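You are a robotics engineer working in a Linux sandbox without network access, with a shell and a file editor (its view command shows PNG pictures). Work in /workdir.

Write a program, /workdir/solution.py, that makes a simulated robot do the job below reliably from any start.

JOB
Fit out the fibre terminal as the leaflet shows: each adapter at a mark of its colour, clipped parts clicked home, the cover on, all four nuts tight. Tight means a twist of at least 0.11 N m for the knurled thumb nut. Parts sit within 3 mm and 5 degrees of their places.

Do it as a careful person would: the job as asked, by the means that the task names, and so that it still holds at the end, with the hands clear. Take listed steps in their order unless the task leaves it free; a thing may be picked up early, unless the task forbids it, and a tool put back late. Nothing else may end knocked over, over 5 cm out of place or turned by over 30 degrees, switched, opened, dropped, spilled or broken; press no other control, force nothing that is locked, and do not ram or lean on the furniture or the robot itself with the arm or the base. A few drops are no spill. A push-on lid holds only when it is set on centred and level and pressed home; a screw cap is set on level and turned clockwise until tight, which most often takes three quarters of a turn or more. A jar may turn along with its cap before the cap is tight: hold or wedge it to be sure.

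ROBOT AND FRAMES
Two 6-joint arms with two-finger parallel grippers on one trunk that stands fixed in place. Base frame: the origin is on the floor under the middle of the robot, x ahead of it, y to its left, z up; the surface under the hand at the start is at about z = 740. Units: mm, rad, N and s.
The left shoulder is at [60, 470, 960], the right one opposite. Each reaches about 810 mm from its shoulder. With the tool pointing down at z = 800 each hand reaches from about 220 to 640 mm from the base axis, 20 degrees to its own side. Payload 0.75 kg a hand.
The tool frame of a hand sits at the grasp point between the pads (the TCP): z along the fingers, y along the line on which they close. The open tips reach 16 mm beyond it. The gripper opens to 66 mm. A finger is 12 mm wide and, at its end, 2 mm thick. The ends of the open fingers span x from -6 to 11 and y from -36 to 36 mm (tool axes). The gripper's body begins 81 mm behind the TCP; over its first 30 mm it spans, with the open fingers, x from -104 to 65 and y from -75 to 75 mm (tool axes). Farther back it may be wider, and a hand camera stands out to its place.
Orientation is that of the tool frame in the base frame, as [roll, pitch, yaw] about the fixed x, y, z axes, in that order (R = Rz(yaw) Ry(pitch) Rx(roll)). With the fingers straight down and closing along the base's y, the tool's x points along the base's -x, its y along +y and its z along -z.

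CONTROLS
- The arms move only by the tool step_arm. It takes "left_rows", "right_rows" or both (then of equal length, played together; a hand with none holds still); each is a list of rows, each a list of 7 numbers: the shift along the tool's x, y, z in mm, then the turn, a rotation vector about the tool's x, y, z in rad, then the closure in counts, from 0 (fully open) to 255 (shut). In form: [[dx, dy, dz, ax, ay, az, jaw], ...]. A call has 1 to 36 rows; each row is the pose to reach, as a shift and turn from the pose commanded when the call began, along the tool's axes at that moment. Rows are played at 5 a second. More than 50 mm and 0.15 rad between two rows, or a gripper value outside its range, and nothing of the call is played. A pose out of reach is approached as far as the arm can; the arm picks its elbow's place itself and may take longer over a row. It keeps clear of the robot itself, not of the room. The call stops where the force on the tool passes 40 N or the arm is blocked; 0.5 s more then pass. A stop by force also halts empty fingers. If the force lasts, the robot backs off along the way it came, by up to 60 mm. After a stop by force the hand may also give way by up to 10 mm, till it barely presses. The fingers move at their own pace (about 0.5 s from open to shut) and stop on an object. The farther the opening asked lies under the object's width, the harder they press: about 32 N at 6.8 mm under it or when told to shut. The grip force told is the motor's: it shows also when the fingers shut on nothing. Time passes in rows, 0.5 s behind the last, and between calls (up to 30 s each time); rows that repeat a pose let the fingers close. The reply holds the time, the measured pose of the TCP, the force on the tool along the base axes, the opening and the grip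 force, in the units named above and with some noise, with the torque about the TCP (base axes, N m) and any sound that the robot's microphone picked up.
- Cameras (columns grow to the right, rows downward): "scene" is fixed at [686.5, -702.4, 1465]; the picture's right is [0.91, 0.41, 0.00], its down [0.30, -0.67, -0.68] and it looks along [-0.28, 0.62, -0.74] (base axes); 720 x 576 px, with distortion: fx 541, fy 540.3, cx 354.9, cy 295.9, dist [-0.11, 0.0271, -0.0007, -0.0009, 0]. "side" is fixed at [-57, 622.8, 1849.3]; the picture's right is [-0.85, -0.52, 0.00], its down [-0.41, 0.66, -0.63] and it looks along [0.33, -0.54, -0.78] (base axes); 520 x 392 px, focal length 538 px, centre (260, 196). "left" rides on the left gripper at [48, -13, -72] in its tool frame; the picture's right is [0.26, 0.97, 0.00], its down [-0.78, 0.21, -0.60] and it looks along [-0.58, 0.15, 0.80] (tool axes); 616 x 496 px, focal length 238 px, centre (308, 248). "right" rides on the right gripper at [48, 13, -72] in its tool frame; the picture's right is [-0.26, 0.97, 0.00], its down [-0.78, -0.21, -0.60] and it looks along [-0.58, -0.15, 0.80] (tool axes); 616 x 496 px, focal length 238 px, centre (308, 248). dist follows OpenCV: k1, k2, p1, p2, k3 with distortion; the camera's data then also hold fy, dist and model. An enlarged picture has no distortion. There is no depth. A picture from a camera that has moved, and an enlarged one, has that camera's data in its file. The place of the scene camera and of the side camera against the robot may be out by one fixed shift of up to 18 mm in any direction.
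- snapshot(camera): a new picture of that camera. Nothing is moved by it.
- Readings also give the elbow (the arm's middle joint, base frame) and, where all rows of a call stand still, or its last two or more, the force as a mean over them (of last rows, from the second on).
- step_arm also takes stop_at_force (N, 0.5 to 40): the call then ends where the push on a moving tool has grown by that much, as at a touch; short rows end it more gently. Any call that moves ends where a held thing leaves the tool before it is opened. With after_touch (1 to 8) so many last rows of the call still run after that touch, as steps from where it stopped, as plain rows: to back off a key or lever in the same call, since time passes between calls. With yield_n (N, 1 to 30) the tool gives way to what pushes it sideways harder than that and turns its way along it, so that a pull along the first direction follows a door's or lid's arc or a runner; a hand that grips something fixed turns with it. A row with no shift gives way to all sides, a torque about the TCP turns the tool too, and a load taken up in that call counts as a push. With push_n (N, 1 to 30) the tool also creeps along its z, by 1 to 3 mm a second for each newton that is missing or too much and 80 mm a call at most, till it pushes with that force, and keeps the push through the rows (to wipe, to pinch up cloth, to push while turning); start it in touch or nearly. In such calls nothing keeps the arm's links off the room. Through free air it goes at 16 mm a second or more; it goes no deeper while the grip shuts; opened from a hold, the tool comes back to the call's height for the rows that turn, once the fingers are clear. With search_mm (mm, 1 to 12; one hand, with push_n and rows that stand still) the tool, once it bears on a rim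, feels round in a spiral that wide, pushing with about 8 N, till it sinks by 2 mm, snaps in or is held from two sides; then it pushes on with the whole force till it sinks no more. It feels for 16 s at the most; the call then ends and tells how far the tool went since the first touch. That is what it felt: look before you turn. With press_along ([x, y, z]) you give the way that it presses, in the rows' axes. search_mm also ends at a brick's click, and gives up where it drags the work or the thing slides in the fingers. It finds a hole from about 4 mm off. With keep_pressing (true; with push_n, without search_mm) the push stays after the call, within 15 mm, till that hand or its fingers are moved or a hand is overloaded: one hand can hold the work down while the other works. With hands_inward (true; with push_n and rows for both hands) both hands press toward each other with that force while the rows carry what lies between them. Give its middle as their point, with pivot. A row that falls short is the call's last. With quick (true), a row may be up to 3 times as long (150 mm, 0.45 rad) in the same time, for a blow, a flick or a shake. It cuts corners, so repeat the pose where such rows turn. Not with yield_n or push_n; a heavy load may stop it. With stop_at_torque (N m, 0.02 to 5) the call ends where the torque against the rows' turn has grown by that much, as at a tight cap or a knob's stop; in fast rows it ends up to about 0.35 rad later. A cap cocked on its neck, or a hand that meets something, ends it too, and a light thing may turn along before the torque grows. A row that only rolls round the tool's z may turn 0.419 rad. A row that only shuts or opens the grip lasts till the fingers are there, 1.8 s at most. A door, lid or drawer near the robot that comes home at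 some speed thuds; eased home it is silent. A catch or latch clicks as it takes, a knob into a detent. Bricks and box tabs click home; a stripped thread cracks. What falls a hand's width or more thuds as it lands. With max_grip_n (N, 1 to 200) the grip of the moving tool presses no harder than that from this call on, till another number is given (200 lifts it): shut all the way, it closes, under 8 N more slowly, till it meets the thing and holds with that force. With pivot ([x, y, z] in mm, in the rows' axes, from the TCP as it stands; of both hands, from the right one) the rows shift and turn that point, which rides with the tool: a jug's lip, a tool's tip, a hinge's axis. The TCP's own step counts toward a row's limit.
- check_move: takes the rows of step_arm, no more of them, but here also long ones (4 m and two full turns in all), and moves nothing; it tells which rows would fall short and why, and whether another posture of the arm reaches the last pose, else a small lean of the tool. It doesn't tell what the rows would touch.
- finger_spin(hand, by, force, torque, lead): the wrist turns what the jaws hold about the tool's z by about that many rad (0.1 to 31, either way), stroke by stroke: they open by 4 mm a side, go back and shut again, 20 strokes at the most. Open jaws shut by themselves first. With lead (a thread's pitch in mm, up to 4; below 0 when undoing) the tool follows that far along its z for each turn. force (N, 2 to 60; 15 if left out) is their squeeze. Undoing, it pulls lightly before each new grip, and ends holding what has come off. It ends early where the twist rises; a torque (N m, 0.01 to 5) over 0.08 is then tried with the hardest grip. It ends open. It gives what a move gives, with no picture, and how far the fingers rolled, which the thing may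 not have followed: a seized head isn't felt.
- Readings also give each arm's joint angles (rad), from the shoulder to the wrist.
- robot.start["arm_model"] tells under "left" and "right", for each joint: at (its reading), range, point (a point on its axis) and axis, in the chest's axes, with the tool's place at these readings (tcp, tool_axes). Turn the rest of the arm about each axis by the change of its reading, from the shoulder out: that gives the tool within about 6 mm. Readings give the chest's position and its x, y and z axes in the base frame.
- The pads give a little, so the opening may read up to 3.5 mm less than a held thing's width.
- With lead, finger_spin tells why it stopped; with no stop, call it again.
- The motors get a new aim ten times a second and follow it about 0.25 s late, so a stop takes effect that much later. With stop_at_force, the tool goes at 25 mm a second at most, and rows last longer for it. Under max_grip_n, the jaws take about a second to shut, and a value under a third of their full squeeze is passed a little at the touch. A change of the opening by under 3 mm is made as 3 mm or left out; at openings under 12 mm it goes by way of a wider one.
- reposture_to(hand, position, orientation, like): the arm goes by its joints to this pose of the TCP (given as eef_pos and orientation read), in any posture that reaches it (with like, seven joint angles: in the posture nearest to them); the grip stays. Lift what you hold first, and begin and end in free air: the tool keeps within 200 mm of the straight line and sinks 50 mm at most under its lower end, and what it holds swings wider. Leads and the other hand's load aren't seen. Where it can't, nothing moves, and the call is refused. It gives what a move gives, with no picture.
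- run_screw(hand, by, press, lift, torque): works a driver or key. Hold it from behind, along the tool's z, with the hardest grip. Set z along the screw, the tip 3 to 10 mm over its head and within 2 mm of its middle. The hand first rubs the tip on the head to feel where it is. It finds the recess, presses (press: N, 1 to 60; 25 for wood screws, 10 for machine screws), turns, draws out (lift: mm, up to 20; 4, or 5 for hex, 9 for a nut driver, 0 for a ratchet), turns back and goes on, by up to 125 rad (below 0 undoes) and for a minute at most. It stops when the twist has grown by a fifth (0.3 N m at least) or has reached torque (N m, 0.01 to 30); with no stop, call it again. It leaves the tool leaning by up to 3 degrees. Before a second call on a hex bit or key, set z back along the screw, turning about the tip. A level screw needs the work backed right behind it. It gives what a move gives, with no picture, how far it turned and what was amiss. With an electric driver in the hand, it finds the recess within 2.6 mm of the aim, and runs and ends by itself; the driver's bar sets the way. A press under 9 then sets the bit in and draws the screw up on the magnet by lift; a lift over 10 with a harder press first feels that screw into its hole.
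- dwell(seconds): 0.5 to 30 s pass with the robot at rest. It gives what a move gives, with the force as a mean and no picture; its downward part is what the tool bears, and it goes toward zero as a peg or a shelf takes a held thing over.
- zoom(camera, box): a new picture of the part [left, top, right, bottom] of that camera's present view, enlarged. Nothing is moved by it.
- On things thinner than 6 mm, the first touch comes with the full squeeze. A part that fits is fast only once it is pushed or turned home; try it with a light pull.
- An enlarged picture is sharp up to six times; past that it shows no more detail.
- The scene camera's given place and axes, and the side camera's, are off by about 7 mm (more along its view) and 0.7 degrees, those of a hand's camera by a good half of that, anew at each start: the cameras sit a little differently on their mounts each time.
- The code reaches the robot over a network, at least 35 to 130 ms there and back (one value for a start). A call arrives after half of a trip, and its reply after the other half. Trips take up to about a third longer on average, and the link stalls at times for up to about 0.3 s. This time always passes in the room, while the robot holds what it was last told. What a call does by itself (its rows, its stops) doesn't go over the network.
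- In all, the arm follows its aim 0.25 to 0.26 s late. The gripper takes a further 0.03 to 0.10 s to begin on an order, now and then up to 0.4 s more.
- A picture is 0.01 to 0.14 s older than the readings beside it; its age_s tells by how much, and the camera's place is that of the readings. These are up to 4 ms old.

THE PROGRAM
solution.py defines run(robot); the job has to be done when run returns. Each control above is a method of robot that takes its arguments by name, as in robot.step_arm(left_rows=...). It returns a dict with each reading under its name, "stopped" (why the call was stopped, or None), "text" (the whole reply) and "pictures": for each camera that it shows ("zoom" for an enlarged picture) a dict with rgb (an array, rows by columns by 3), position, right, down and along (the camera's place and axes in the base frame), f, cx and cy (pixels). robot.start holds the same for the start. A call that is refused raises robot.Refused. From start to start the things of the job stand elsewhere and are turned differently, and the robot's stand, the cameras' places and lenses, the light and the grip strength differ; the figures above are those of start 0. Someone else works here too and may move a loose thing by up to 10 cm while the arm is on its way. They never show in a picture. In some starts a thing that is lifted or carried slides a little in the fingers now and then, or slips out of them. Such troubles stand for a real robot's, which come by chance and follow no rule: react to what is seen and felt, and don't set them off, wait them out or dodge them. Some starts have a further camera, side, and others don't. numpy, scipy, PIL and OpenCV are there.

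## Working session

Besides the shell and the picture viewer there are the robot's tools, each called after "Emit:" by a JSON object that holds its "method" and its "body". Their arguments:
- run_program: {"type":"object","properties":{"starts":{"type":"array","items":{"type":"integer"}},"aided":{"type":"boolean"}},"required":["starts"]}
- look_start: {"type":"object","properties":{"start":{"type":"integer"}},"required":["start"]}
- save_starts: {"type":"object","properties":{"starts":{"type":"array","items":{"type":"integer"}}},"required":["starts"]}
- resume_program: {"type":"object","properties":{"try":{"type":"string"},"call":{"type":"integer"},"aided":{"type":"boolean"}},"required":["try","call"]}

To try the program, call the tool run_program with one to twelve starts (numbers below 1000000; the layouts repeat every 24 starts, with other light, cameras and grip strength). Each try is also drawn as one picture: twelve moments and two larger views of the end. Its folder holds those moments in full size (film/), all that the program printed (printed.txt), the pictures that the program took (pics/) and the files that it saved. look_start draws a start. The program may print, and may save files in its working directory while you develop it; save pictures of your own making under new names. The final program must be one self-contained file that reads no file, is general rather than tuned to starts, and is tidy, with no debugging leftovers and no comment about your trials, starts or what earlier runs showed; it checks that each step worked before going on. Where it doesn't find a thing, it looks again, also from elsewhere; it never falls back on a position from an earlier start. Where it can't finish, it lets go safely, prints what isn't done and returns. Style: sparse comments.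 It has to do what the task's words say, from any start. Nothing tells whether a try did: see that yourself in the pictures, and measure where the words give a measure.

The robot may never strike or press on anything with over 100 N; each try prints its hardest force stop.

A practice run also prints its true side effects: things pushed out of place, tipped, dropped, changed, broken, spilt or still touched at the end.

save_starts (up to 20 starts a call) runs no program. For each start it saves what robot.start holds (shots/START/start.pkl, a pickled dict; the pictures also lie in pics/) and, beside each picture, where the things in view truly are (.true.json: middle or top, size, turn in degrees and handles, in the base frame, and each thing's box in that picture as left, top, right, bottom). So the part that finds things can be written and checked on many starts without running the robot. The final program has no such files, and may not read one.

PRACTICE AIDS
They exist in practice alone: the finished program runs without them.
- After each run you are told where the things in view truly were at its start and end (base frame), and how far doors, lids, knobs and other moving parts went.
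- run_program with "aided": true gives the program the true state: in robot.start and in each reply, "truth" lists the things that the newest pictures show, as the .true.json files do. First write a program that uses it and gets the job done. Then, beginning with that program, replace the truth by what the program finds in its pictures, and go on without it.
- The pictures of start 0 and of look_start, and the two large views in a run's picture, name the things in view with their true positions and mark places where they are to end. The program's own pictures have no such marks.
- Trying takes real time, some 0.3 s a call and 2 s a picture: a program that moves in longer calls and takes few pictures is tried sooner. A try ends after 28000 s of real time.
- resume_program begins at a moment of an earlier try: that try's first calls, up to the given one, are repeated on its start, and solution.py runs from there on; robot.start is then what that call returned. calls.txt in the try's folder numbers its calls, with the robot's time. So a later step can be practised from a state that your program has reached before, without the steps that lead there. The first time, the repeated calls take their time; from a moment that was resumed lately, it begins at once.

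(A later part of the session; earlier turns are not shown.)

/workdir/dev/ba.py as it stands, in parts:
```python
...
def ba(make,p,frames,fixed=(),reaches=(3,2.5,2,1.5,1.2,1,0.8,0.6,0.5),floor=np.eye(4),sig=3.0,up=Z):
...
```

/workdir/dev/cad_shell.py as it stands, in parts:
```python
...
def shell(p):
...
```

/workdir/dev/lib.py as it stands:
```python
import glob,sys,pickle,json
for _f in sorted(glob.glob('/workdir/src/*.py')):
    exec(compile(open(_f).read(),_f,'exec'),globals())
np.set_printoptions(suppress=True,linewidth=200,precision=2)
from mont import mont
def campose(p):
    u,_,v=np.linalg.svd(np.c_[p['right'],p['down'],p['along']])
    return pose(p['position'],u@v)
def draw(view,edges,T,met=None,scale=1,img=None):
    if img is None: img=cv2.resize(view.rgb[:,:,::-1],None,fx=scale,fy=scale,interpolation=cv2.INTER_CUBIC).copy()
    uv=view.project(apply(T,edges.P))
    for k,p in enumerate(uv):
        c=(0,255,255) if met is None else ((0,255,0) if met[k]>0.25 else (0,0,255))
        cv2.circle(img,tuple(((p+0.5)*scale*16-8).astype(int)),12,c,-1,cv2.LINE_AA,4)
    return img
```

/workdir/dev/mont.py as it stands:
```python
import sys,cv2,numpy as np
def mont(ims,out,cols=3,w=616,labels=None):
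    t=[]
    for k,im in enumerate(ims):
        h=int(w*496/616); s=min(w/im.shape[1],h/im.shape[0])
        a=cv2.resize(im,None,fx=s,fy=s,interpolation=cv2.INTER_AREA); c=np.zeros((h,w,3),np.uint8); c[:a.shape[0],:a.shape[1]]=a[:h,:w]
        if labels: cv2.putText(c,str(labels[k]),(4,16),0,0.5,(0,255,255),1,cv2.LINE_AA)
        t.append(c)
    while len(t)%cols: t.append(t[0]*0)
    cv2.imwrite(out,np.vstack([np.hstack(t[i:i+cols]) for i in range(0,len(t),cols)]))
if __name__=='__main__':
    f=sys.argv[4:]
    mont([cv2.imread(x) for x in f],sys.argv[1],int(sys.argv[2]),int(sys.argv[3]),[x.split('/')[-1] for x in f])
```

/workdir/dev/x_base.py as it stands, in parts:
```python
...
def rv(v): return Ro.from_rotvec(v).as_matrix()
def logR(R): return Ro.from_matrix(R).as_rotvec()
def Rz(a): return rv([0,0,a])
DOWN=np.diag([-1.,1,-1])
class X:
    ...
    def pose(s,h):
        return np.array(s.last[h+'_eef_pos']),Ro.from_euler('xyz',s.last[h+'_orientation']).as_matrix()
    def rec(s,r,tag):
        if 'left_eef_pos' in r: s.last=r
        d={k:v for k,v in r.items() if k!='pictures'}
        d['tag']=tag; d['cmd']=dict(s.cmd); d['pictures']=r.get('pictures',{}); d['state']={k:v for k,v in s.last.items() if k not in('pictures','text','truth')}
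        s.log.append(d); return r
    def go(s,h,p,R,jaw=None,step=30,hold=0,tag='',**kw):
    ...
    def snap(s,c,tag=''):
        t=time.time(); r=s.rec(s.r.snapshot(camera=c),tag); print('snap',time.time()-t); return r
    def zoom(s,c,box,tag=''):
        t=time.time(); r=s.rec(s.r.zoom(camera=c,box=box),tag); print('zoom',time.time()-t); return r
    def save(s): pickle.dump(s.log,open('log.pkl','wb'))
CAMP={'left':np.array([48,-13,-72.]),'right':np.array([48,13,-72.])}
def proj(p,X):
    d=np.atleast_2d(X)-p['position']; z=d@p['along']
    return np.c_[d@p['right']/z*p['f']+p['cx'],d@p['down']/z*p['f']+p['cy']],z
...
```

View /tmp/m.png

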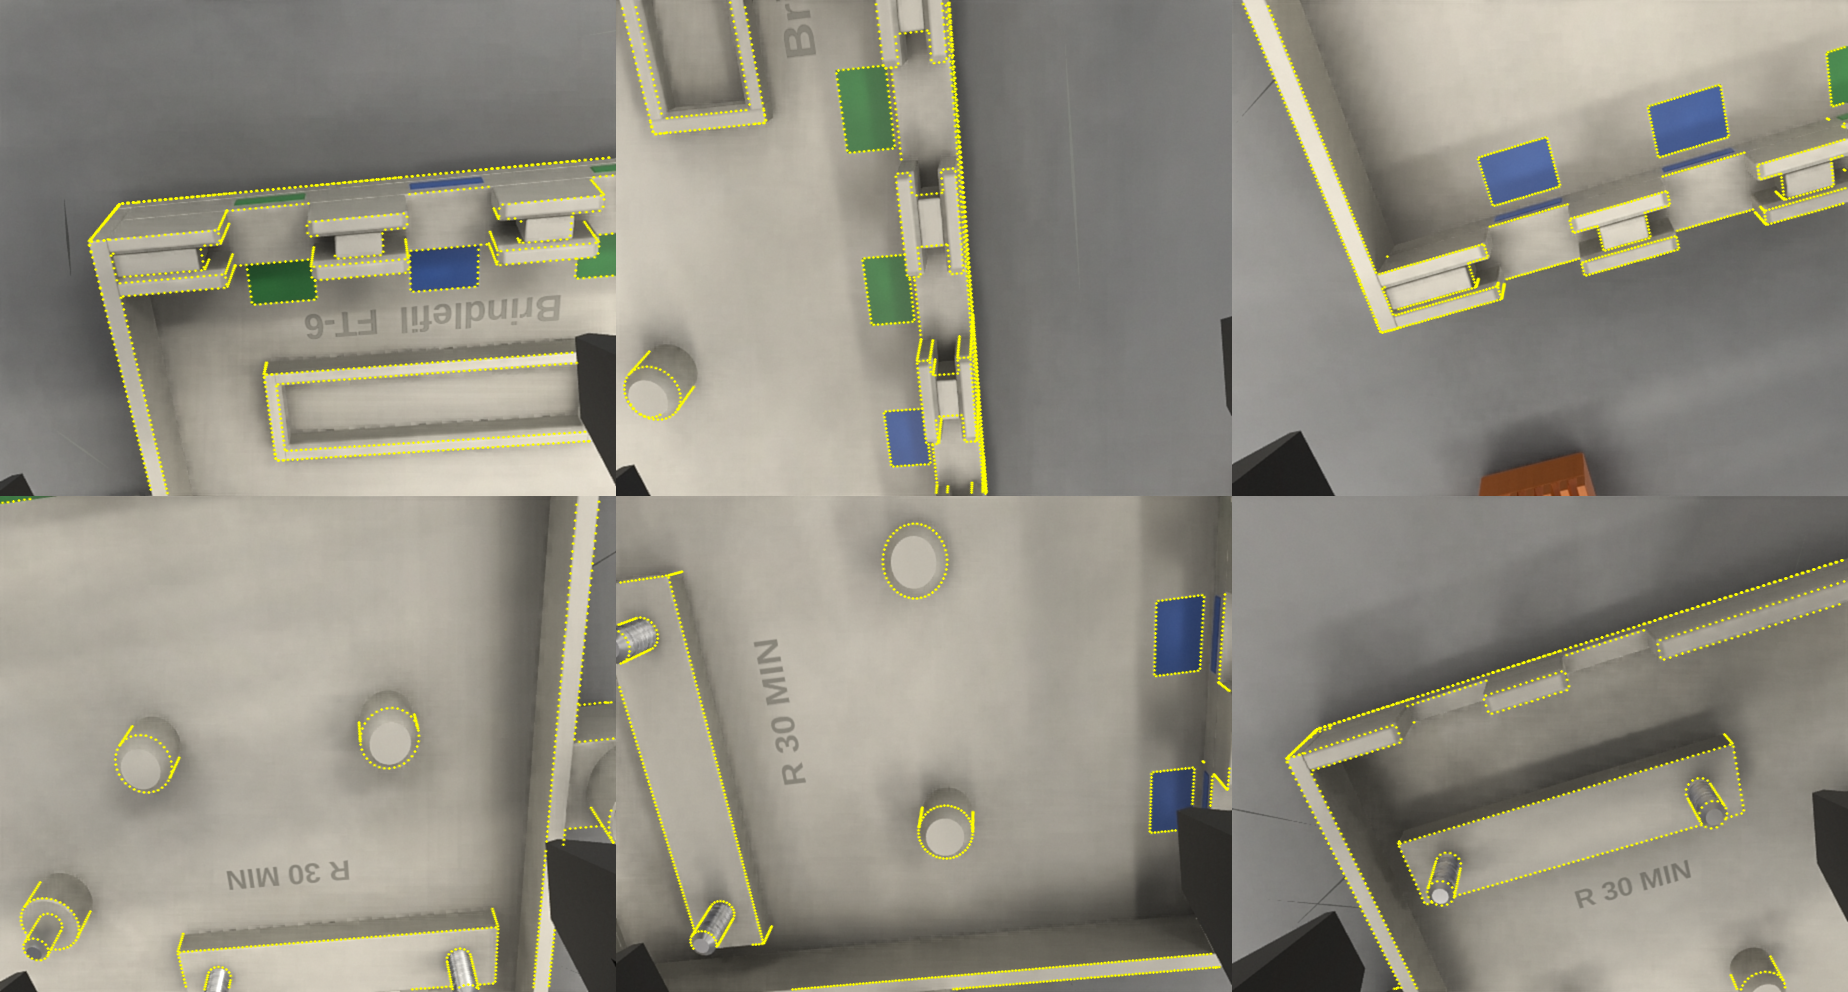

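```bash
cd /workdir
cat dev/x_base.py > solution.py; cat >> solution.py <<'E'
def run(robot):
    x=X(robot)
    x.go('left',[330,300,950],DOWN)
    def look(h,T,yaw,size,pitch,tag,dist=110,z=None):
        R=Rz(yaw)@rv([0,-pitch,0])@DOWN
        d=np.array([-0.42,-0.1*np.sign(CAMP[h][1]),0.9]); d/=np.linalg.norm(d)
        p=np.array(T)-R@(CAMP[h]+d*dist)
        x.go(h,p+[0,0,30],R); x.go(h,p,R,hold=1,tag=tag)
        pic=x.snap(h,tag)['pictures'][h]
        (uv,),(d,)=proj(pic,T); r=size/d*pic['f']
        b=[max(0,uv[0]-r*1.24),max(0,uv[1]-r),min(616,uv[0]+r*1.24),min(496,uv[1]+r)]
        x.zoom(h,[int(v) for v in b],tag)
    for nm,T,sz,yaws,di in [('adapter',[294,-266,745],36,[0.1,0.7,1.5],170),('grommet',[324,-354,746],34,[1.7,0.9,0.2],170),('nut',[560,-255,747],60,[0.2,0.8],190),('covertab',[376,-417,755],45,[0.9,0,-0.4],180),('coverhandle',[486,-431,765],50,[0.9,0],190),('splitter',[326,-12,746],48,[0.5,1.5,2.2],180),('holder',[335,-65,746],45,[0.4,1.0,1.7],170)]:
        for y in yaws: look('right',T,y,sz,0.55,nm,di)
    x.go('right',[440,-200,830],Rz(0.)@DOWN)
    for j in (0,100,160,205,255):
        x.go('right',[440,-200,830],DOWN,jaw=j,hold=3); x.snap('right','jaw'); x.zoom('right',[190,130,440,330],'jaw')
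    x.go('right',[330,-350,950],DOWN,jaw=0)
    for nm,T,sz,yaws,di in [('spool',[385,131,748],40,[0,-1.2],180),('deck',[483,61,745],65,[-1.5,-0.7,0.1],180),('splitter',[326,-12,746],48,[-0.6,-1.5],180),('holder',[380,55,746],50,[-0.5,-1.4],180),('clamp',[581,45,744],55,[-0.2,-0.8,-1.3],180)]:
        for y in yaws: look('left',T,y,sz,0.55,nm,di)
    x.go('left',[420,-60,830],DOWN)
    for j in (0,100,160,205,255):
        x.go('left',[420,-60,830],DOWN,jaw=j,hold=3); x.snap('left','jaw'); x.zoom('left',[166,130,416,330],'jaw')
    x.save()
E
```

```text
(no output)
```

Emit:
{"method": "run_program", "body": {"starts": [3]}}

```text
start 3: the program crashed; ended at 49 s after 57 calls; force stops 0; side effects: none; picture: runs/006_start3/film.png
truly, at the start (base frame, mm): terminal shell middle [461.0, -176.0, 764.0], turned -91.0 degrees; cable clamp middle [581.0, 45.0, 744.0], turned 78.0 degrees; splice deck middle [483.0, 61.0, 745.0], turned 96.0 degrees; clear terminal cover middle [486.0, -431.0, 757.0], turned 173.0 degrees; blue adapter middle [410.0, -3.0, 745.0], turned -74.0 degrees; blue adapter middle [294.0, -266.0, 745.0], turned 46.0 degrees; green adapter middle [295.0, -133.0, 745.0], turned -126.0 degrees; green adapter middle [313.0, -457.0, 745.0], turned -3.0 degrees; blue adapter middle [278.0, -199.0, 745.0], turned -1.0 degrees; green adapter middle [344.0, -241.0, 745.0], turned 29.0 degrees; cable grommet middle [591.0, -125.0, 746.0], turned 147.0 degrees; cable grommet middle [324.0, -354.0, 746.0], turned 104.0 degrees; fibre spool middle [305.0, 98.0, 748.0], turned 164.0 degrees; fibre spool middle [385.0, 131.0, 748.0], turned 42.0 degrees; splitter module middle [326.0, -12.0, 746.0], turned -2.0 degrees; knurled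 thumb nut middle [620.0, -187.0, 747.0], turned 167.0 degrees
truly, at the end (base frame, mm): terminal shell middle [461.0, -176.0, 764.0], turned -91.0 degrees; cable clamp middle [581.0, 45.0, 744.0], turned 78.0 degrees; splice deck middle [483.0, 61.0, 745.0], turned 96.0 degrees; clear terminal cover middle [486.0, -431.0, 757.0], turned 173.0 degrees; blue adapter middle [410.0, -3.0, 745.0], turned -74.0 degrees; blue adapter middle [294.0, -266.0, 745.0], turned 46.0 degrees; green adapter middle [295.0, -133.0, 745.0], turned -126.0 degrees; green adapter middle [313.0, -457.0, 745.0], turned -3.0 degrees; blue adapter middle [278.0, -199.0, 745.0], turned -1.0 degrees; green adapter middle [344.0, -241.0, 745.0], turned 29.0 degrees; cable grommet middle [591.0, -125.0, 746.0], turned 147.0 degrees; cable grommet middle [324.0, -354.0, 746.0], turned 104.0 degrees; fibre spool middle [305.0, 98.0, 748.0], turned 164.0 degrees; fibre spool middle [385.0, 131.0, 748.0], turned 42.0 degrees; splitter module middle [326.0, -12.0, 746.0], turned -2.0 degrees; knurled thumb nut middle [620.0, -187.0, 747.0], turned 167.0 degrees
t 32.2 real 1.07 cmd [ 305.2 -412.   847.5] err [-70.5 127.1  16.1] [ -0.2  -1.1 -54.5] F [-3.0, -5.6, 1.3] op 66.0 None []
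covertab right t 33.5 real 0.76 cmd [ 305.2 -412.   817.5] err [-69.3 132.3  18.2] [  0.1  -0.9 -54.9] F [0.3, 1.3, 3.6] op 66.0 None []
snap 0.8241353034973145
zoom 0.6194915771484375
 right t 34.9 real 0.60 cmd [ 312.7 -384.8  847.5] err [-52.8 109.7  15.3] [ -0.1  -0.7 -54.7] F [-4.1, -5.5, 1.1] op 66.0 None []
covertab right t 36.1 real 1.02 cmd [ 312.7 -384.8  817.5] err [-50.5 113.9  18.5] [  0.4  -0.5 -55.1] F [-0.1, 1.5, 3.1] op 66.0 None []
snap 0.5755174160003662
zoom 0.5183262825012207
 right t 38.9 real 1.16 cmd [ 432.1 -489.2  863. ] err [-187.6   59.    17.2] [  0.2  -0.8 -55.7] F [3.0, 3.0, 0.8] op 66.0 None []
coverhandle right t 39.9 real 0.54 cmd [ 432.1 -489.2  833. ] err [-186.9   59.5   29. ] [  0.6  -0.9 -55.7] F [1.3, -0.3, 3.9] op 66.0 None []
snap 1.1187424659729004
zoom 0.5123541355133057
 right t 42.3 real 1.07 cmd [ 406.9 -425.   863. ] err [-126.7   48.4   27.3] [ -0.4  -0.8 -54.8] F [-3.5, -4.3, -0.3] op 66.0 None []
coverhandle right t 43.5 real 0.59 cmd [ 406.9 -425.   833. ] err [-124.5   52.3   29.9] [  0.4  -0.8 -55.4] F [0.6, 1.7, 3.6] op 66.0 None []
snap 0.7713010311126709
zoom 0.49681687355041504
 right t 47.3 real 1.67 cmd [261.4 -41.5 838.5] err [253.5   1.8  23.5] [ -1.   -0.3 -55.5] F [-3.9, -6.5, 1.1] op 66.0 None []
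splitter right t 48.3 real 1.16 cmd [261.4 -41.5 808.5] err [253.3   0.8  12.6] [ -1.7  -0.3 -55.5] F [8.6, 10.8, -1.9] op 66.0 None []
snap 0.6236882209777832
Traceback (most recent call last):
  File "solution.py", line 59, in run
    for y in yaws: look('right',T,y,sz,0.55,nm,di)
                   ~~~~^^^^^^^^^^^^^^^^^^^^^^^^^^^
  File "solution.py", line 57, in look
    x.zoom(h,[int(v) for v in b],tag)
    ~~~~~~^^^^^^^^^^^^^^^^^^^^^^^^^^^
  File "solution.py", line 32, in zoom
    t=time.time(); r=s.rec(s.r.zoom(camera=c,box=box),tag); print('zoom',time.time()-t); return r
                           ~~~~~~~~^^^^^^^^^^^^^^^^^^
Refused: 1288 is not a number from 0 to 616
```

```bash
cd /workdir; Z=($(ls runs/006_start3/pics/*_zoom.png)); echo ${#Z[@]}; python3 dev/mont.py /tmp/m.png 4 480 ${Z[@]:0:19} ${Z[20]}; python3 dev/mont.py /tmp/m2.png 4 480 ${Z[@]:24:12}
```

```text
13Traceback (most recent call last):
  File "/workdir/dev/mont.py", line 13, in <module>
    mont([cv2.imread(x) for x in f],sys.argv[1],int(sys.argv[2]),int(sys.argv[3]),[x.split('/')[-1] for x in f])
    ~~~~^^^^^^^^^^^^^^^^^^^^^^^^^^^^^^^^^^^^^^^^^^^^^^^^^^^^^^^^^^^^^^^^^^^^^^^^^^^^^^^^^^^^^^^^^^^^^^^^^^^^^^^^
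  File "/workdir/dev/mont.py", line 10, in mont
    cv2.imwrite(out,np.vstack([np.hstack(t[i:i+cols]) for i in range(0,len(t),cols)]))
                    ~~~~~~~~~^^^^^^^^^^^^^^^^^^^^^^^^^^^^^^^^^^^^^^^^^^^^^^^^^^^^^^^^
    return _nx.concatenate(arrs, 0, dtype=dtype, casting=casting)
           ~~~~~~~~~~~~~~~^^^^^^^^^^^^^^^^^^^^^^^^^^^^^^^^^^^^^^^
ValueError: need at least one array to concatenate
```

View /tmp/m.png

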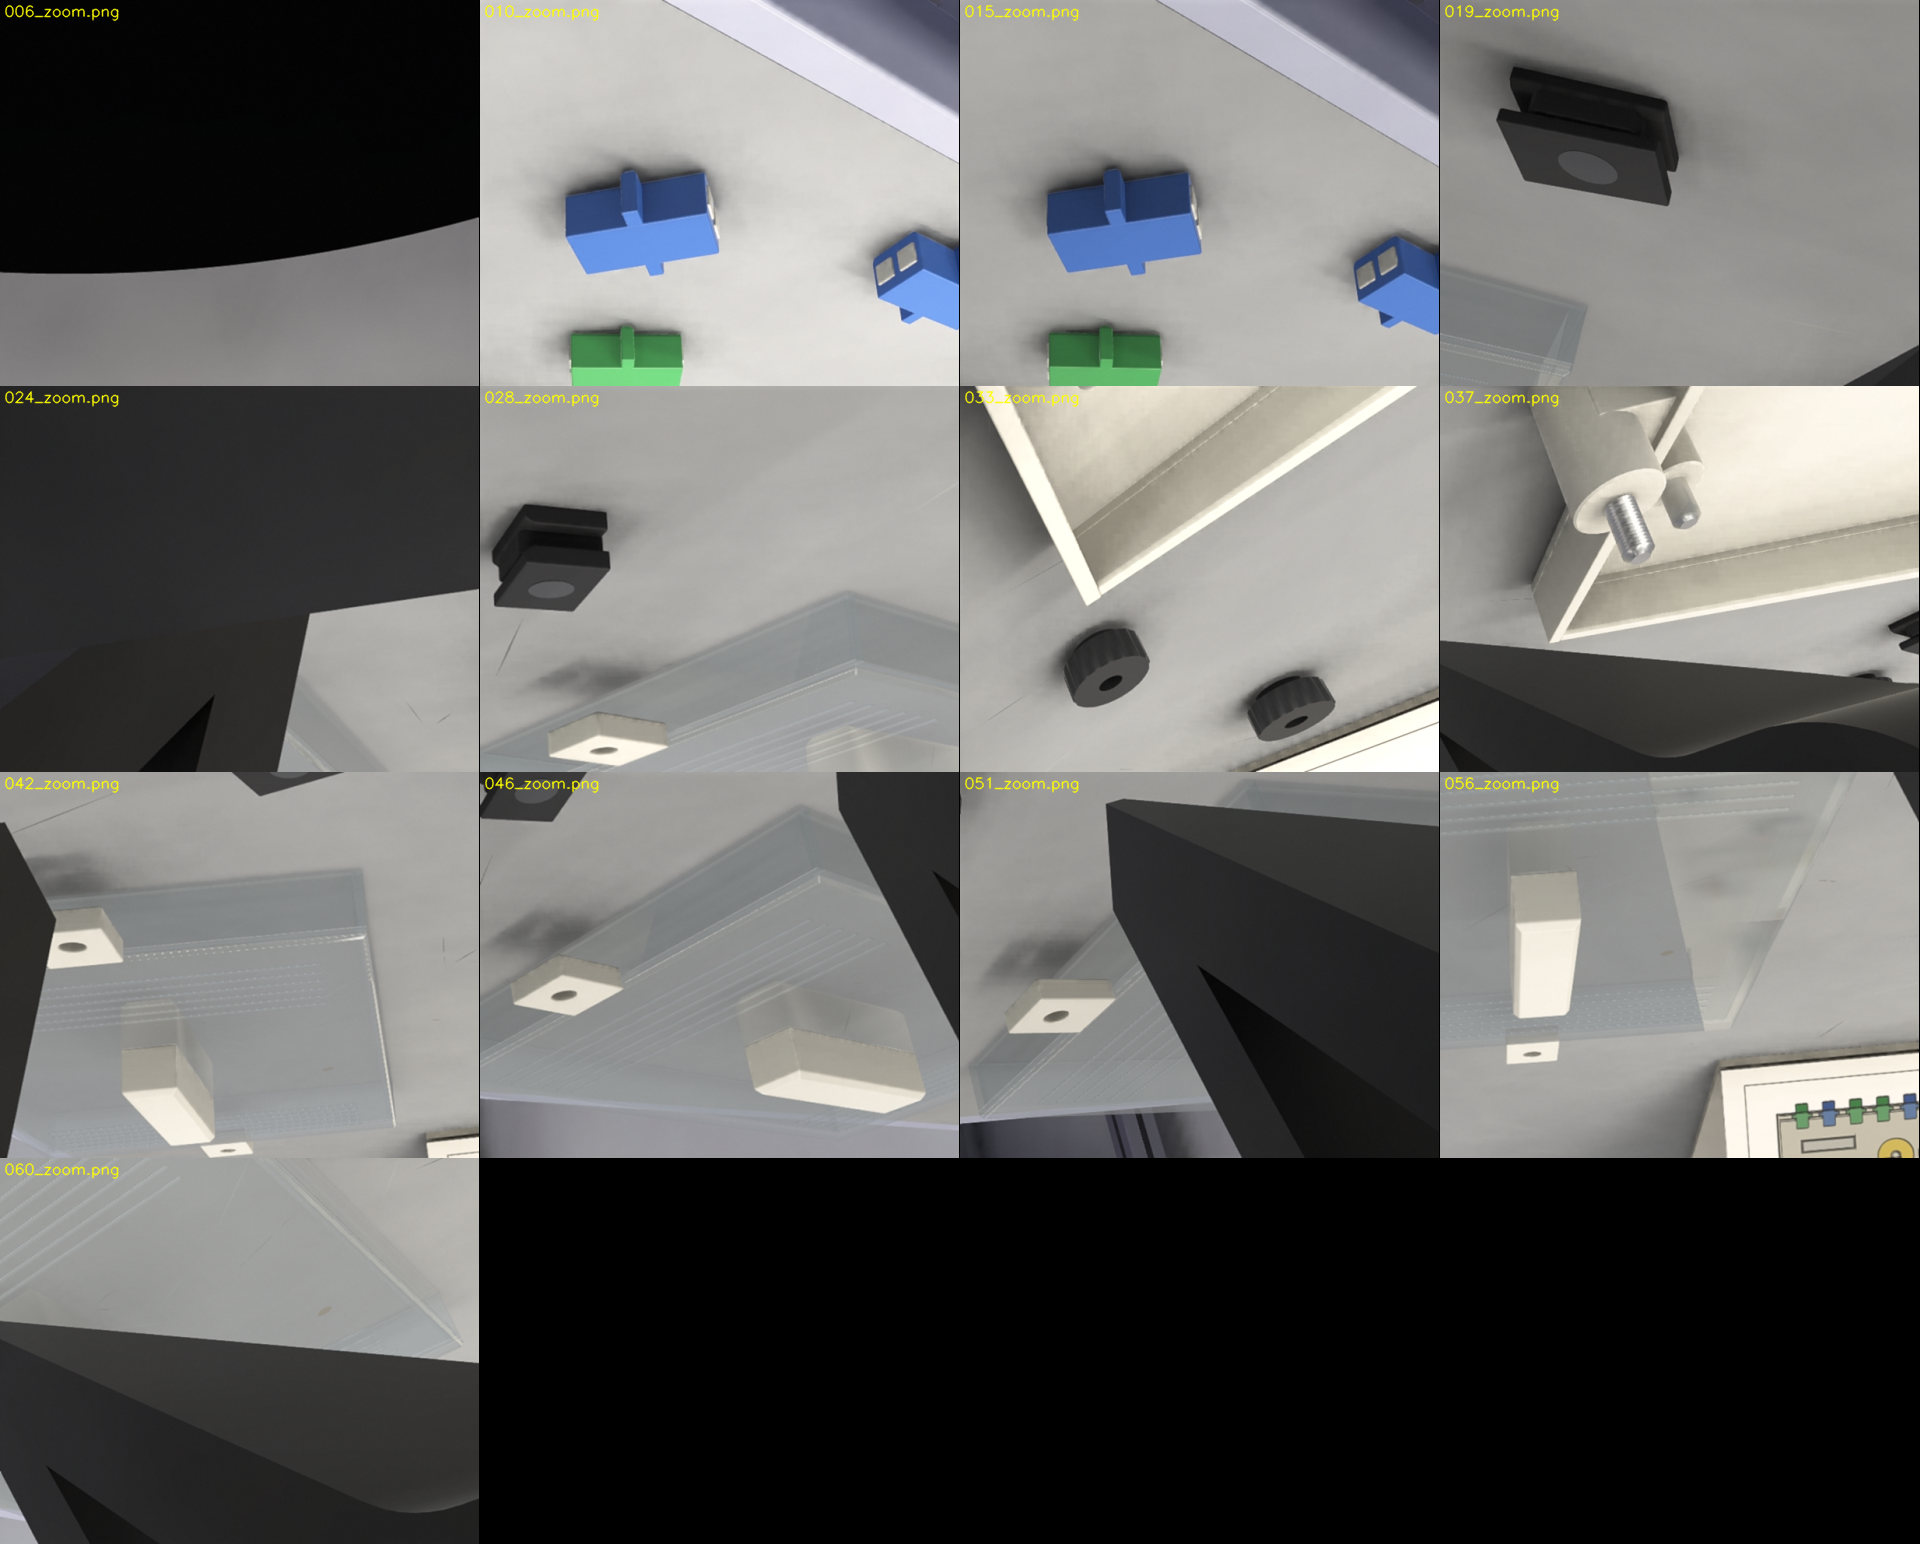

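View /tmp/m2.png

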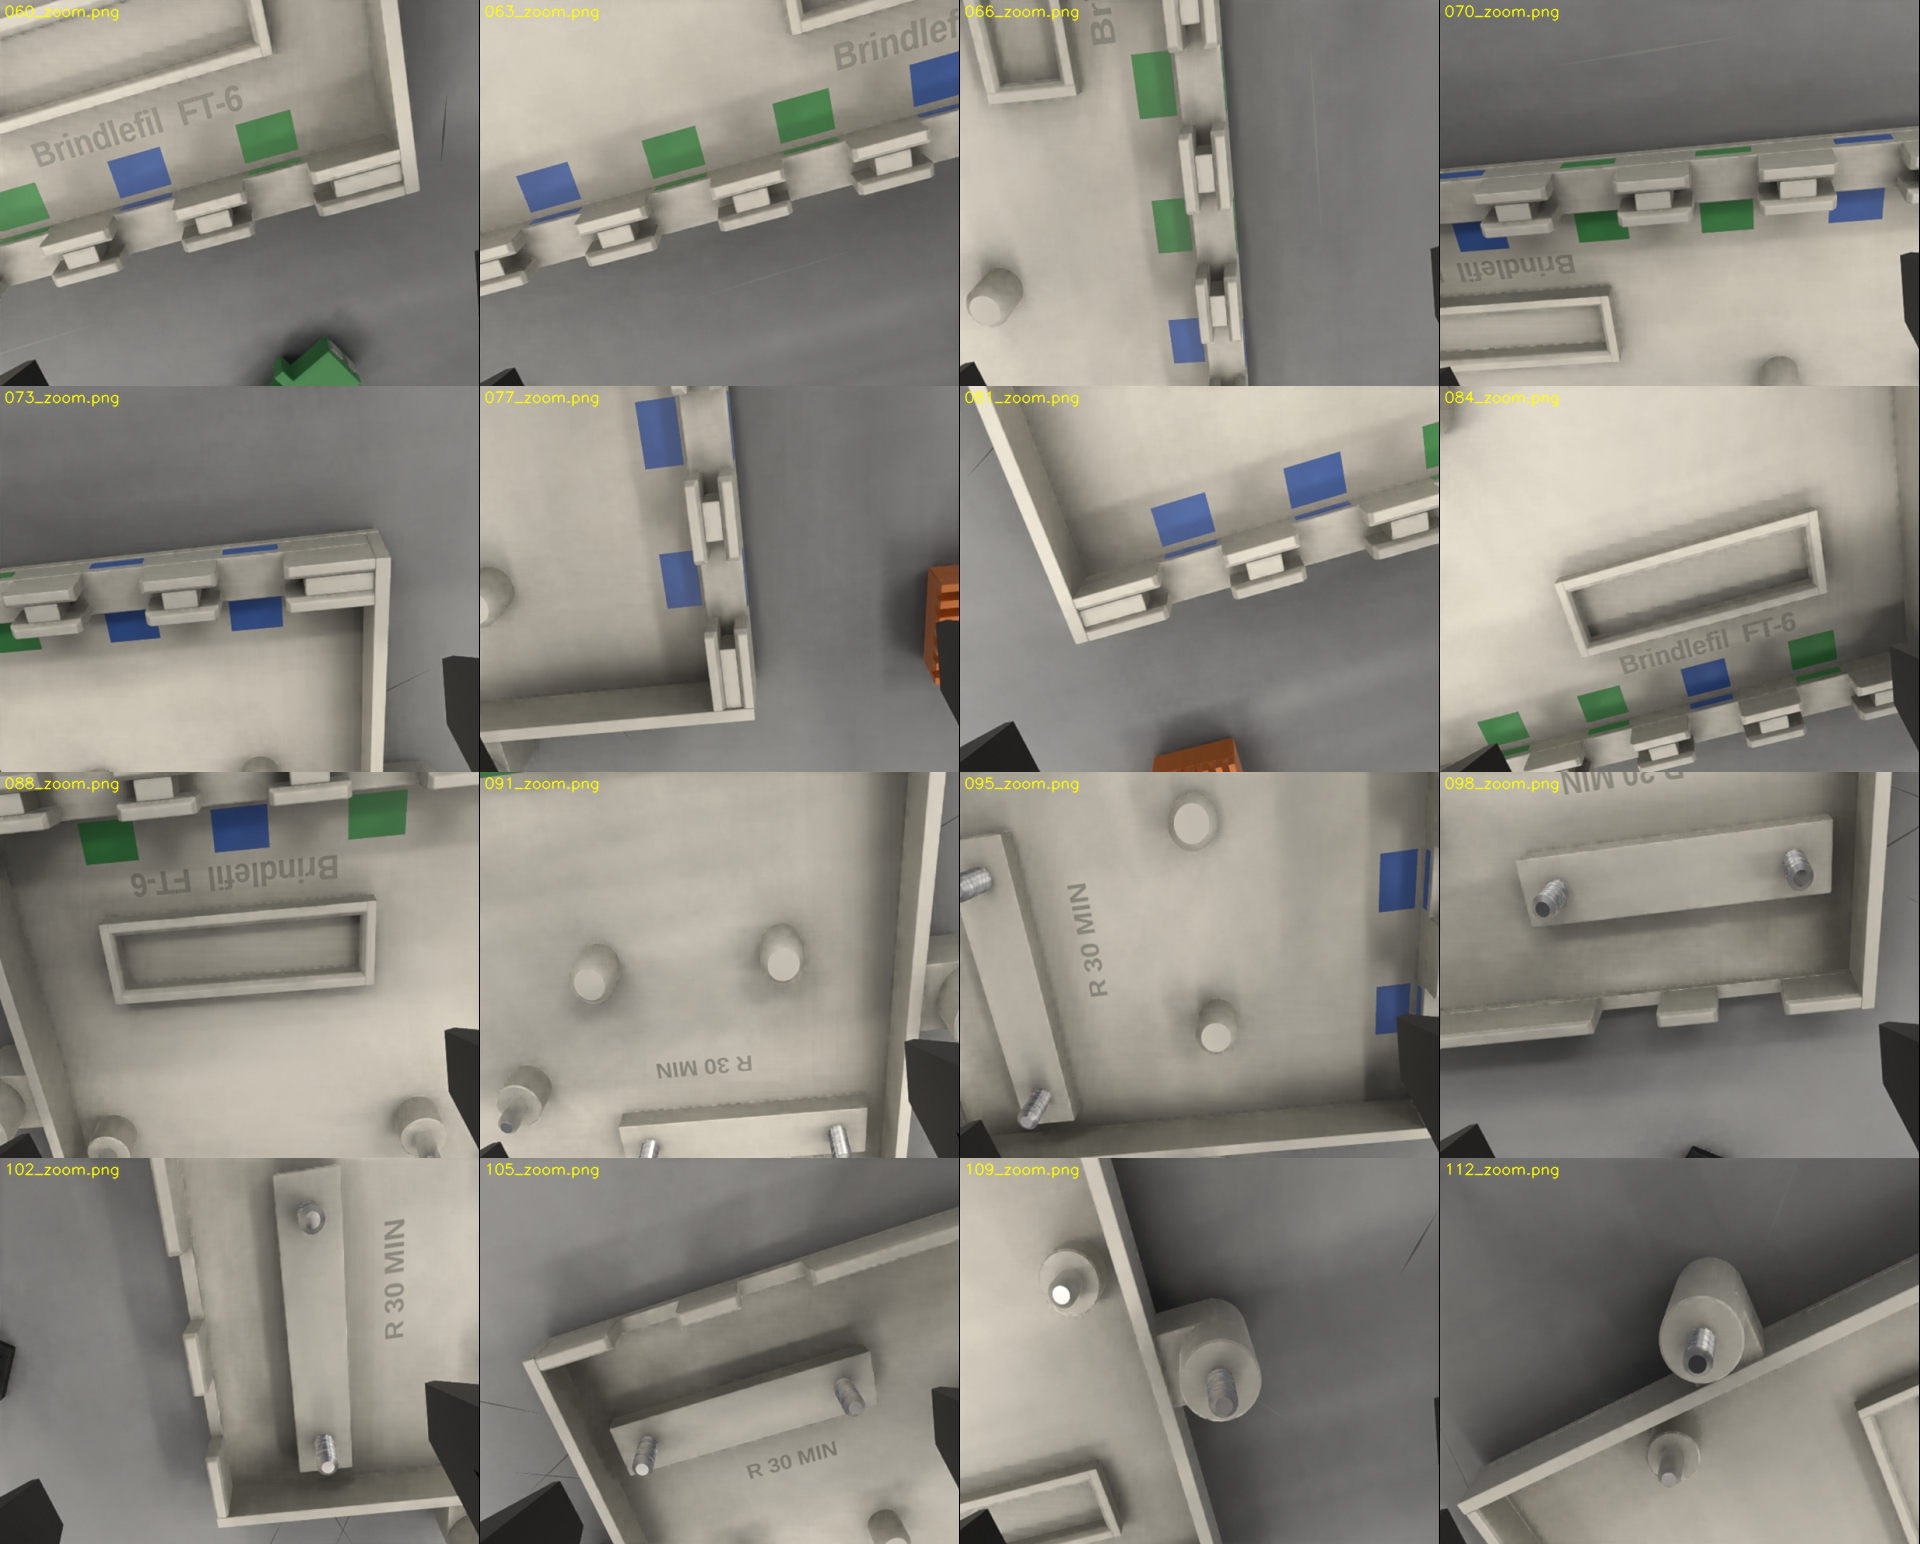

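```bash
cd /workdir; head -12 runs/006_start3/printed.txt | cut -c1-170; head -8 runs/006_start3/calls.txt | cut -c1-200
cat dev/x_base.py > solution.py; cat >> solution.py <<'E'
def short(r):
    print('   keys',[k for k in r if not k.startswith(('left_','right_','chest'))],r['stopped'],[l for l in r['text'].split('\n') if not l.startswith(('left_','right_','chest'))])
def run(robot):
    x=X(robot)
    def rp(h,p,R,tag='',**kw):
        t=time.time(); t0=x.last['time_s']
        r=robot.reposture_to(hand=h,position=list(map(float,p)),orientation=Ro.from_matrix(R).as_euler('xyz').tolist(),**kw)
        x.cmd[h]=(np.array(p,float),R); x.rec(r,tag); q,Q=x.pose(h)
        print('RP',p,'dt %.1f real %.1f'%(r['time_s']-t0,time.time()-t),(q-p).round(1),np.degrees(logR(Q@R.T)).round(1),r[h+'_joint angles']); short(r)
    rp('left',[330,300,950],DOWN)
    rp('right',[400,-250,850],DOWN)
    rp('right',[400,-250,849],DOWN)
    rp('right',[400,-250,840],DOWN)
    rp('right',[400,-250,840],Rz(2.5)@DOWN)
    rp('right',[400,-250,840],Rz(-1.5)@DOWN)
    rp('right',[400,-250,840],DOWN)
    for rows in ([[0,0,0,0,0,0,0]],[[-400,0,0,0,0,0,0]],[[250,-200,0,0,0,0,0]]):
        t=time.time(); r=robot.check_move(right_rows=rows); print(time.time()-t,r)
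    for k in range(6): x.go('right',[400,-250,840],DOWN,tag='still')
    r=x.go('right',[400,-250,740],DOWN,tag='?',stop_at_force=0.5,step=10) if 0 else None
    # touch the table in a free place
    rp('right',[290,-390,790],DOWN)
    short(x.go('right',[290,-390,790],DOWN,jaw=255,hold=2))
    short(x.go('right',[290,-390,740],DOWN,step=5,stop_at_force=4,tag='touch'))
    for k in range(2):
        r=x.rec(robot.step_arm(right_rows=[[0,0,0,0,0,0,255]]*3),'after'); print(r['right_eef_pos'],r['right_mean force']); short(r)
    for k in range(6):
        r=x.rec(robot.step_arm(right_rows=[[0,0,5,0,0,0,255]]*4),'press'); print('press',r['right_eef_pos'],r['right_orientation'],r.get('right_mean force')); short(r)
    r=x.rec(robot.step_arm(right_rows=[[0,0,-30,0,0,0,255],[0,0,-60,0,0,0,255]]),'up'); print(r['right_eef_pos'],r['right_orientation'])
    rp('right',[290,-390,765],DOWN)
    for n in (5,15):
        r=x.rec(robot.step_arm(right_rows=[[0,0,0,0,0,0,255]]*8,push_n=n),'push'); print('push',r['time_s'],r['right_eef_pos'],r['right_orientation'],r.get('right_mean force')); short(r)
    r=x.rec(robot.step_arm(right_rows=[[0,0,0,0,0,0,255]]*3),'after'); print(r['right_eef_pos'],r['right_mean force'])
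    r=x.rec(robot.step_arm(right_rows=[[0,0,-30,0,0,0,255],[0,0,-60,0,0,0,255]]),'up'); print(r['right_eef_pos'],r['right_orientation'])
    rp('right',[400,-250,840],DOWN)
    short(x.go('right',[200,-400,840],DOWN))
    short(x.go('right',[700,-250,940],DOWN))
    x.save()
E
```

```text
 left t 2.7 real 1.51 cmd [330. 300. 950.] err [ 0.3 -2.1 -1.2] [-0.3  0.5 -0.1] F [6.2, -6.1, -0.5] op 66.0 None []
 right t 5.3 real 1.28 cmd [ 231.4 -268.2  832. ] err [5.3 0.7 3.9] [ 0.7 -0.6 -0.3] F [2.3, 0.6, 4.0] op 66.0 None []
adapter right t 6.5 real 1.37 cmd [ 231.4 -268.2  802. ] err [6.5 2.3 7.9] [ 1.1 -1.5 -0.5] F [-0.5, -2.1, 12.8] op 65.3 None []
snap 0.6318659782409668
zoom 0.48723268508911133
 right t 8.4 real 0.86 cmd [ 243.6 -303.2  832. ] err [2.4 2.3 3.4] [-0.1 -0.3 -0.2] F [2.4, 5.4, -1.1] op 66.0 None []
adapter right t 9.5 real 0.65 cmd [ 243.6 -303.2  802. ] err [ 7.1  2.7 14.6] [ 0.6 -1.3 -0.4] F [1.4, -0.4, 11.7] op 65.7 None []
snap 0.8557536602020264
zoom 0.5380246639251709
 right t 10.6 real 0.45 cmd [ 285.6 -328.1  832. ] err [-34.7  28.6 -15. ] [  1.4  -1.  -44.8] F [1.7, 4.8, -0.1] op 66.0 None []
adapter right t 11.3 real 0.88 cmd [ 285.6 -328.1  802. ] err [-34.7  28.6  14.6] [  1.3  -1.2 -44.5] F [-0.2, 1.0, 11.3] op 66.0 None []
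snap 0.582209587097168
1 2.7 s step_arm
2 5.3 s step_arm
3 6.5 s step_arm
4 6.6 s snapshot
5 6.7 s zoom
6 8.4 s step_arm
7 9.5 s step_arm
8 9.6 s snapshot
```

Emit:
{"method": "run_program", "body": {"starts": [3]}}

```text
start 3: the program ran to its end; ended at 51 s after 36 calls; force stops 3, the hardest at 50 N; side effects: none; picture: runs/007_start3/film.png
truly, at the start (base frame, mm): terminal shell middle [461.0, -176.0, 764.0], turned -91.0 degrees; cable clamp middle [581.0, 45.0, 744.0], turned 78.0 degrees; splice deck middle [483.0, 61.0, 745.0], turned 96.0 degrees; clear terminal cover middle [486.0, -431.0, 757.0], turned 173.0 degrees; blue adapter middle [410.0, -3.0, 745.0], turned -74.0 degrees; blue adapter middle [294.0, -266.0, 745.0], turned 46.0 degrees; green adapter middle [295.0, -133.0, 745.0], turned -126.0 degrees; green adapter middle [313.0, -457.0, 745.0], turned -3.0 degrees; blue adapter middle [278.0, -199.0, 745.0], turned -1.0 degrees; green adapter middle [344.0, -241.0, 745.0], turned 29.0 degrees; cable grommet middle [591.0, -125.0, 746.0], turned 147.0 degrees; cable grommet middle [324.0, -354.0, 746.0], turned 104.0 degrees; fibre spool middle [305.0, 98.0, 748.0], turned 164.0 degrees; fibre spool middle [385.0, 131.0, 748.0], turned 42.0 degrees; splitter module middle [326.0, -12.0, 746.0], turned -2.0 degrees; knurled thumb nut middle [620.0, -187.0, 747.0], turned 167.0 degrees
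truly, at the end (base frame, mm): terminal shell middle [461.0, -176.0, 764.0], turned -91.0 degrees; cable clamp middle [581.0, 45.0, 744.0], turned 78.0 degrees; splice deck middle [483.0, 61.0, 745.0], turned 96.0 degrees; clear terminal cover middle [486.0, -431.0, 757.0], turned 173.0 degrees; blue adapter middle [410.0, -3.0, 745.0], turned -74.0 degrees; blue adapter middle [294.0, -266.0, 745.0], turned 46.0 degrees; green adapter middle [295.0, -133.0, 745.0], turned -126.0 degrees; green adapter middle [313.0, -457.0, 745.0], turned -3.0 degrees; blue adapter middle [278.0, -199.0, 745.0], turned -1.0 degrees; green adapter middle [344.0, -241.0, 745.0], turned 29.0 degrees; cable grommet middle [591.0, -125.0, 746.0], turned 147.0 degrees; cable grommet middle [324.0, -354.0, 746.0], turned 104.0 degrees; fibre spool middle [305.0, 98.0, 748.0], turned 164.0 degrees; fibre spool middle [385.0, 131.0, 748.0], turned 42.0 degrees; splitter module middle [326.0, -12.0, 746.0], turned -2.0 degrees; knurled thumb nut middle [620.0, -187.0, 747.0], turned 167.0 degrees
ured one ['time_s: 34.1', "right joints allow a turn about the tool's z of: [2.618, -3.316]", 'stops so far: 3, the hardest at 50 N', 'stopped in row 3 (right hand): the force on the tool passed its limit at 47 N (the readings are from after the stop); the commanded pose is now the measured one']
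[284.7, -393.8, 811.4] [-3.135, -0.019, 3.136]
RP [290, -390, 765] dt 1.1 real 0.6 [-0.8 -1.7 -0.7] [-0.1  0.4 -0.3] [0.328, 0.223, 0.0, 2.51, 0.003, 0.415, 0.33]
   keys ['stopped', 'text', 'time_s', 'stops so far', 'pictures'] None ['time_s: 36.2', 'stops so far: 3, the hardest at 50 N']
push 38.4 [289.3, -391.5, 756.2] [-3.14, -0.005, 3.136] [0.68, -1.51, 5.23]
   keys ['stopped', 'text', 'time_s', "right joints allow a turn about the tool's z of", 'stops so far', 'pictures'] None ['time_s: 38.4', "right joints allow a turn about the tool's z of: [2.618, -3.316]", 'stops so far: 3, the hardest at 50 N']
push 40.6 [289.3, -391.5, 756.1] [-3.14, -0.005, 3.136] [-1.59, -2.88, 17.9]
   keys ['stopped', 'text', 'time_s', "right joints allow a turn about the tool's z of", 'stops so far', 'pictures'] None ['time_s: 40.6', "right joints allow a turn about the tool's z of: [2.618, -3.316]", 'stops so far: 3, the hardest at 50 N']
[289.3, -391.5, 756.1] [-1.53, -2.81, 16.92]
[283.0, -393.9, 808.4] [-3.131, -0.026, 3.135]
RP [400, -250, 840] dt 1.5 real 0.8 [-4.7 -5.1 -6.3] [-0.6  1.   0.3] [0.569, 0.375, 0.0, 1.855, 0.0, 0.932, 0.564]
   keys ['stopped', 'text', 'time_s', 'stops so far', 'pictures'] None ['time_s: 44.4', 'stops so far: 3, the hardest at 50 N']
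 right t 46.9 real 1.03 cmd [ 200. -400.  840.] err [-0.5  1.8 -2.5] [-0.1  0.4  0.1] F [2.9, 3.4, -1.6] op 0.0 None []
   keys ['stopped', 'text', 'time_s', "right joints allow a turn about the tool's z of", 'stops so far', 'pictures'] None ['time_s: 46.9', "right joints allow a turn about the tool's z of: [0.524, -1.396]", 'stops so far: 3, the hardest at 50 N']
 right t 50.5 real 2.21 cmd [ 700. -250.  940.] err [-91.9 -24.4 -28. ] [-0.3  1.1  0.1] F [-8.8, -2.4, 0.9] op 0.0 None []
   keys ['stopped', 'text', 'time_s', 'right hand out of reach, approached as far as the arm can', "right joints allow a turn about the tool's z of", 'stops so far', 'pictures'] None ['time_s: 50.5', 'right hand out of reach, approached as far as the arm can: row 15 (row 15: the arm is stretched; short by 6.0 mm and 0.0 rad)', "right joints allow a turn about the tool's z of: [2.618, -3.316]", 'stops so far: 3, the hardest at 50 N']
```

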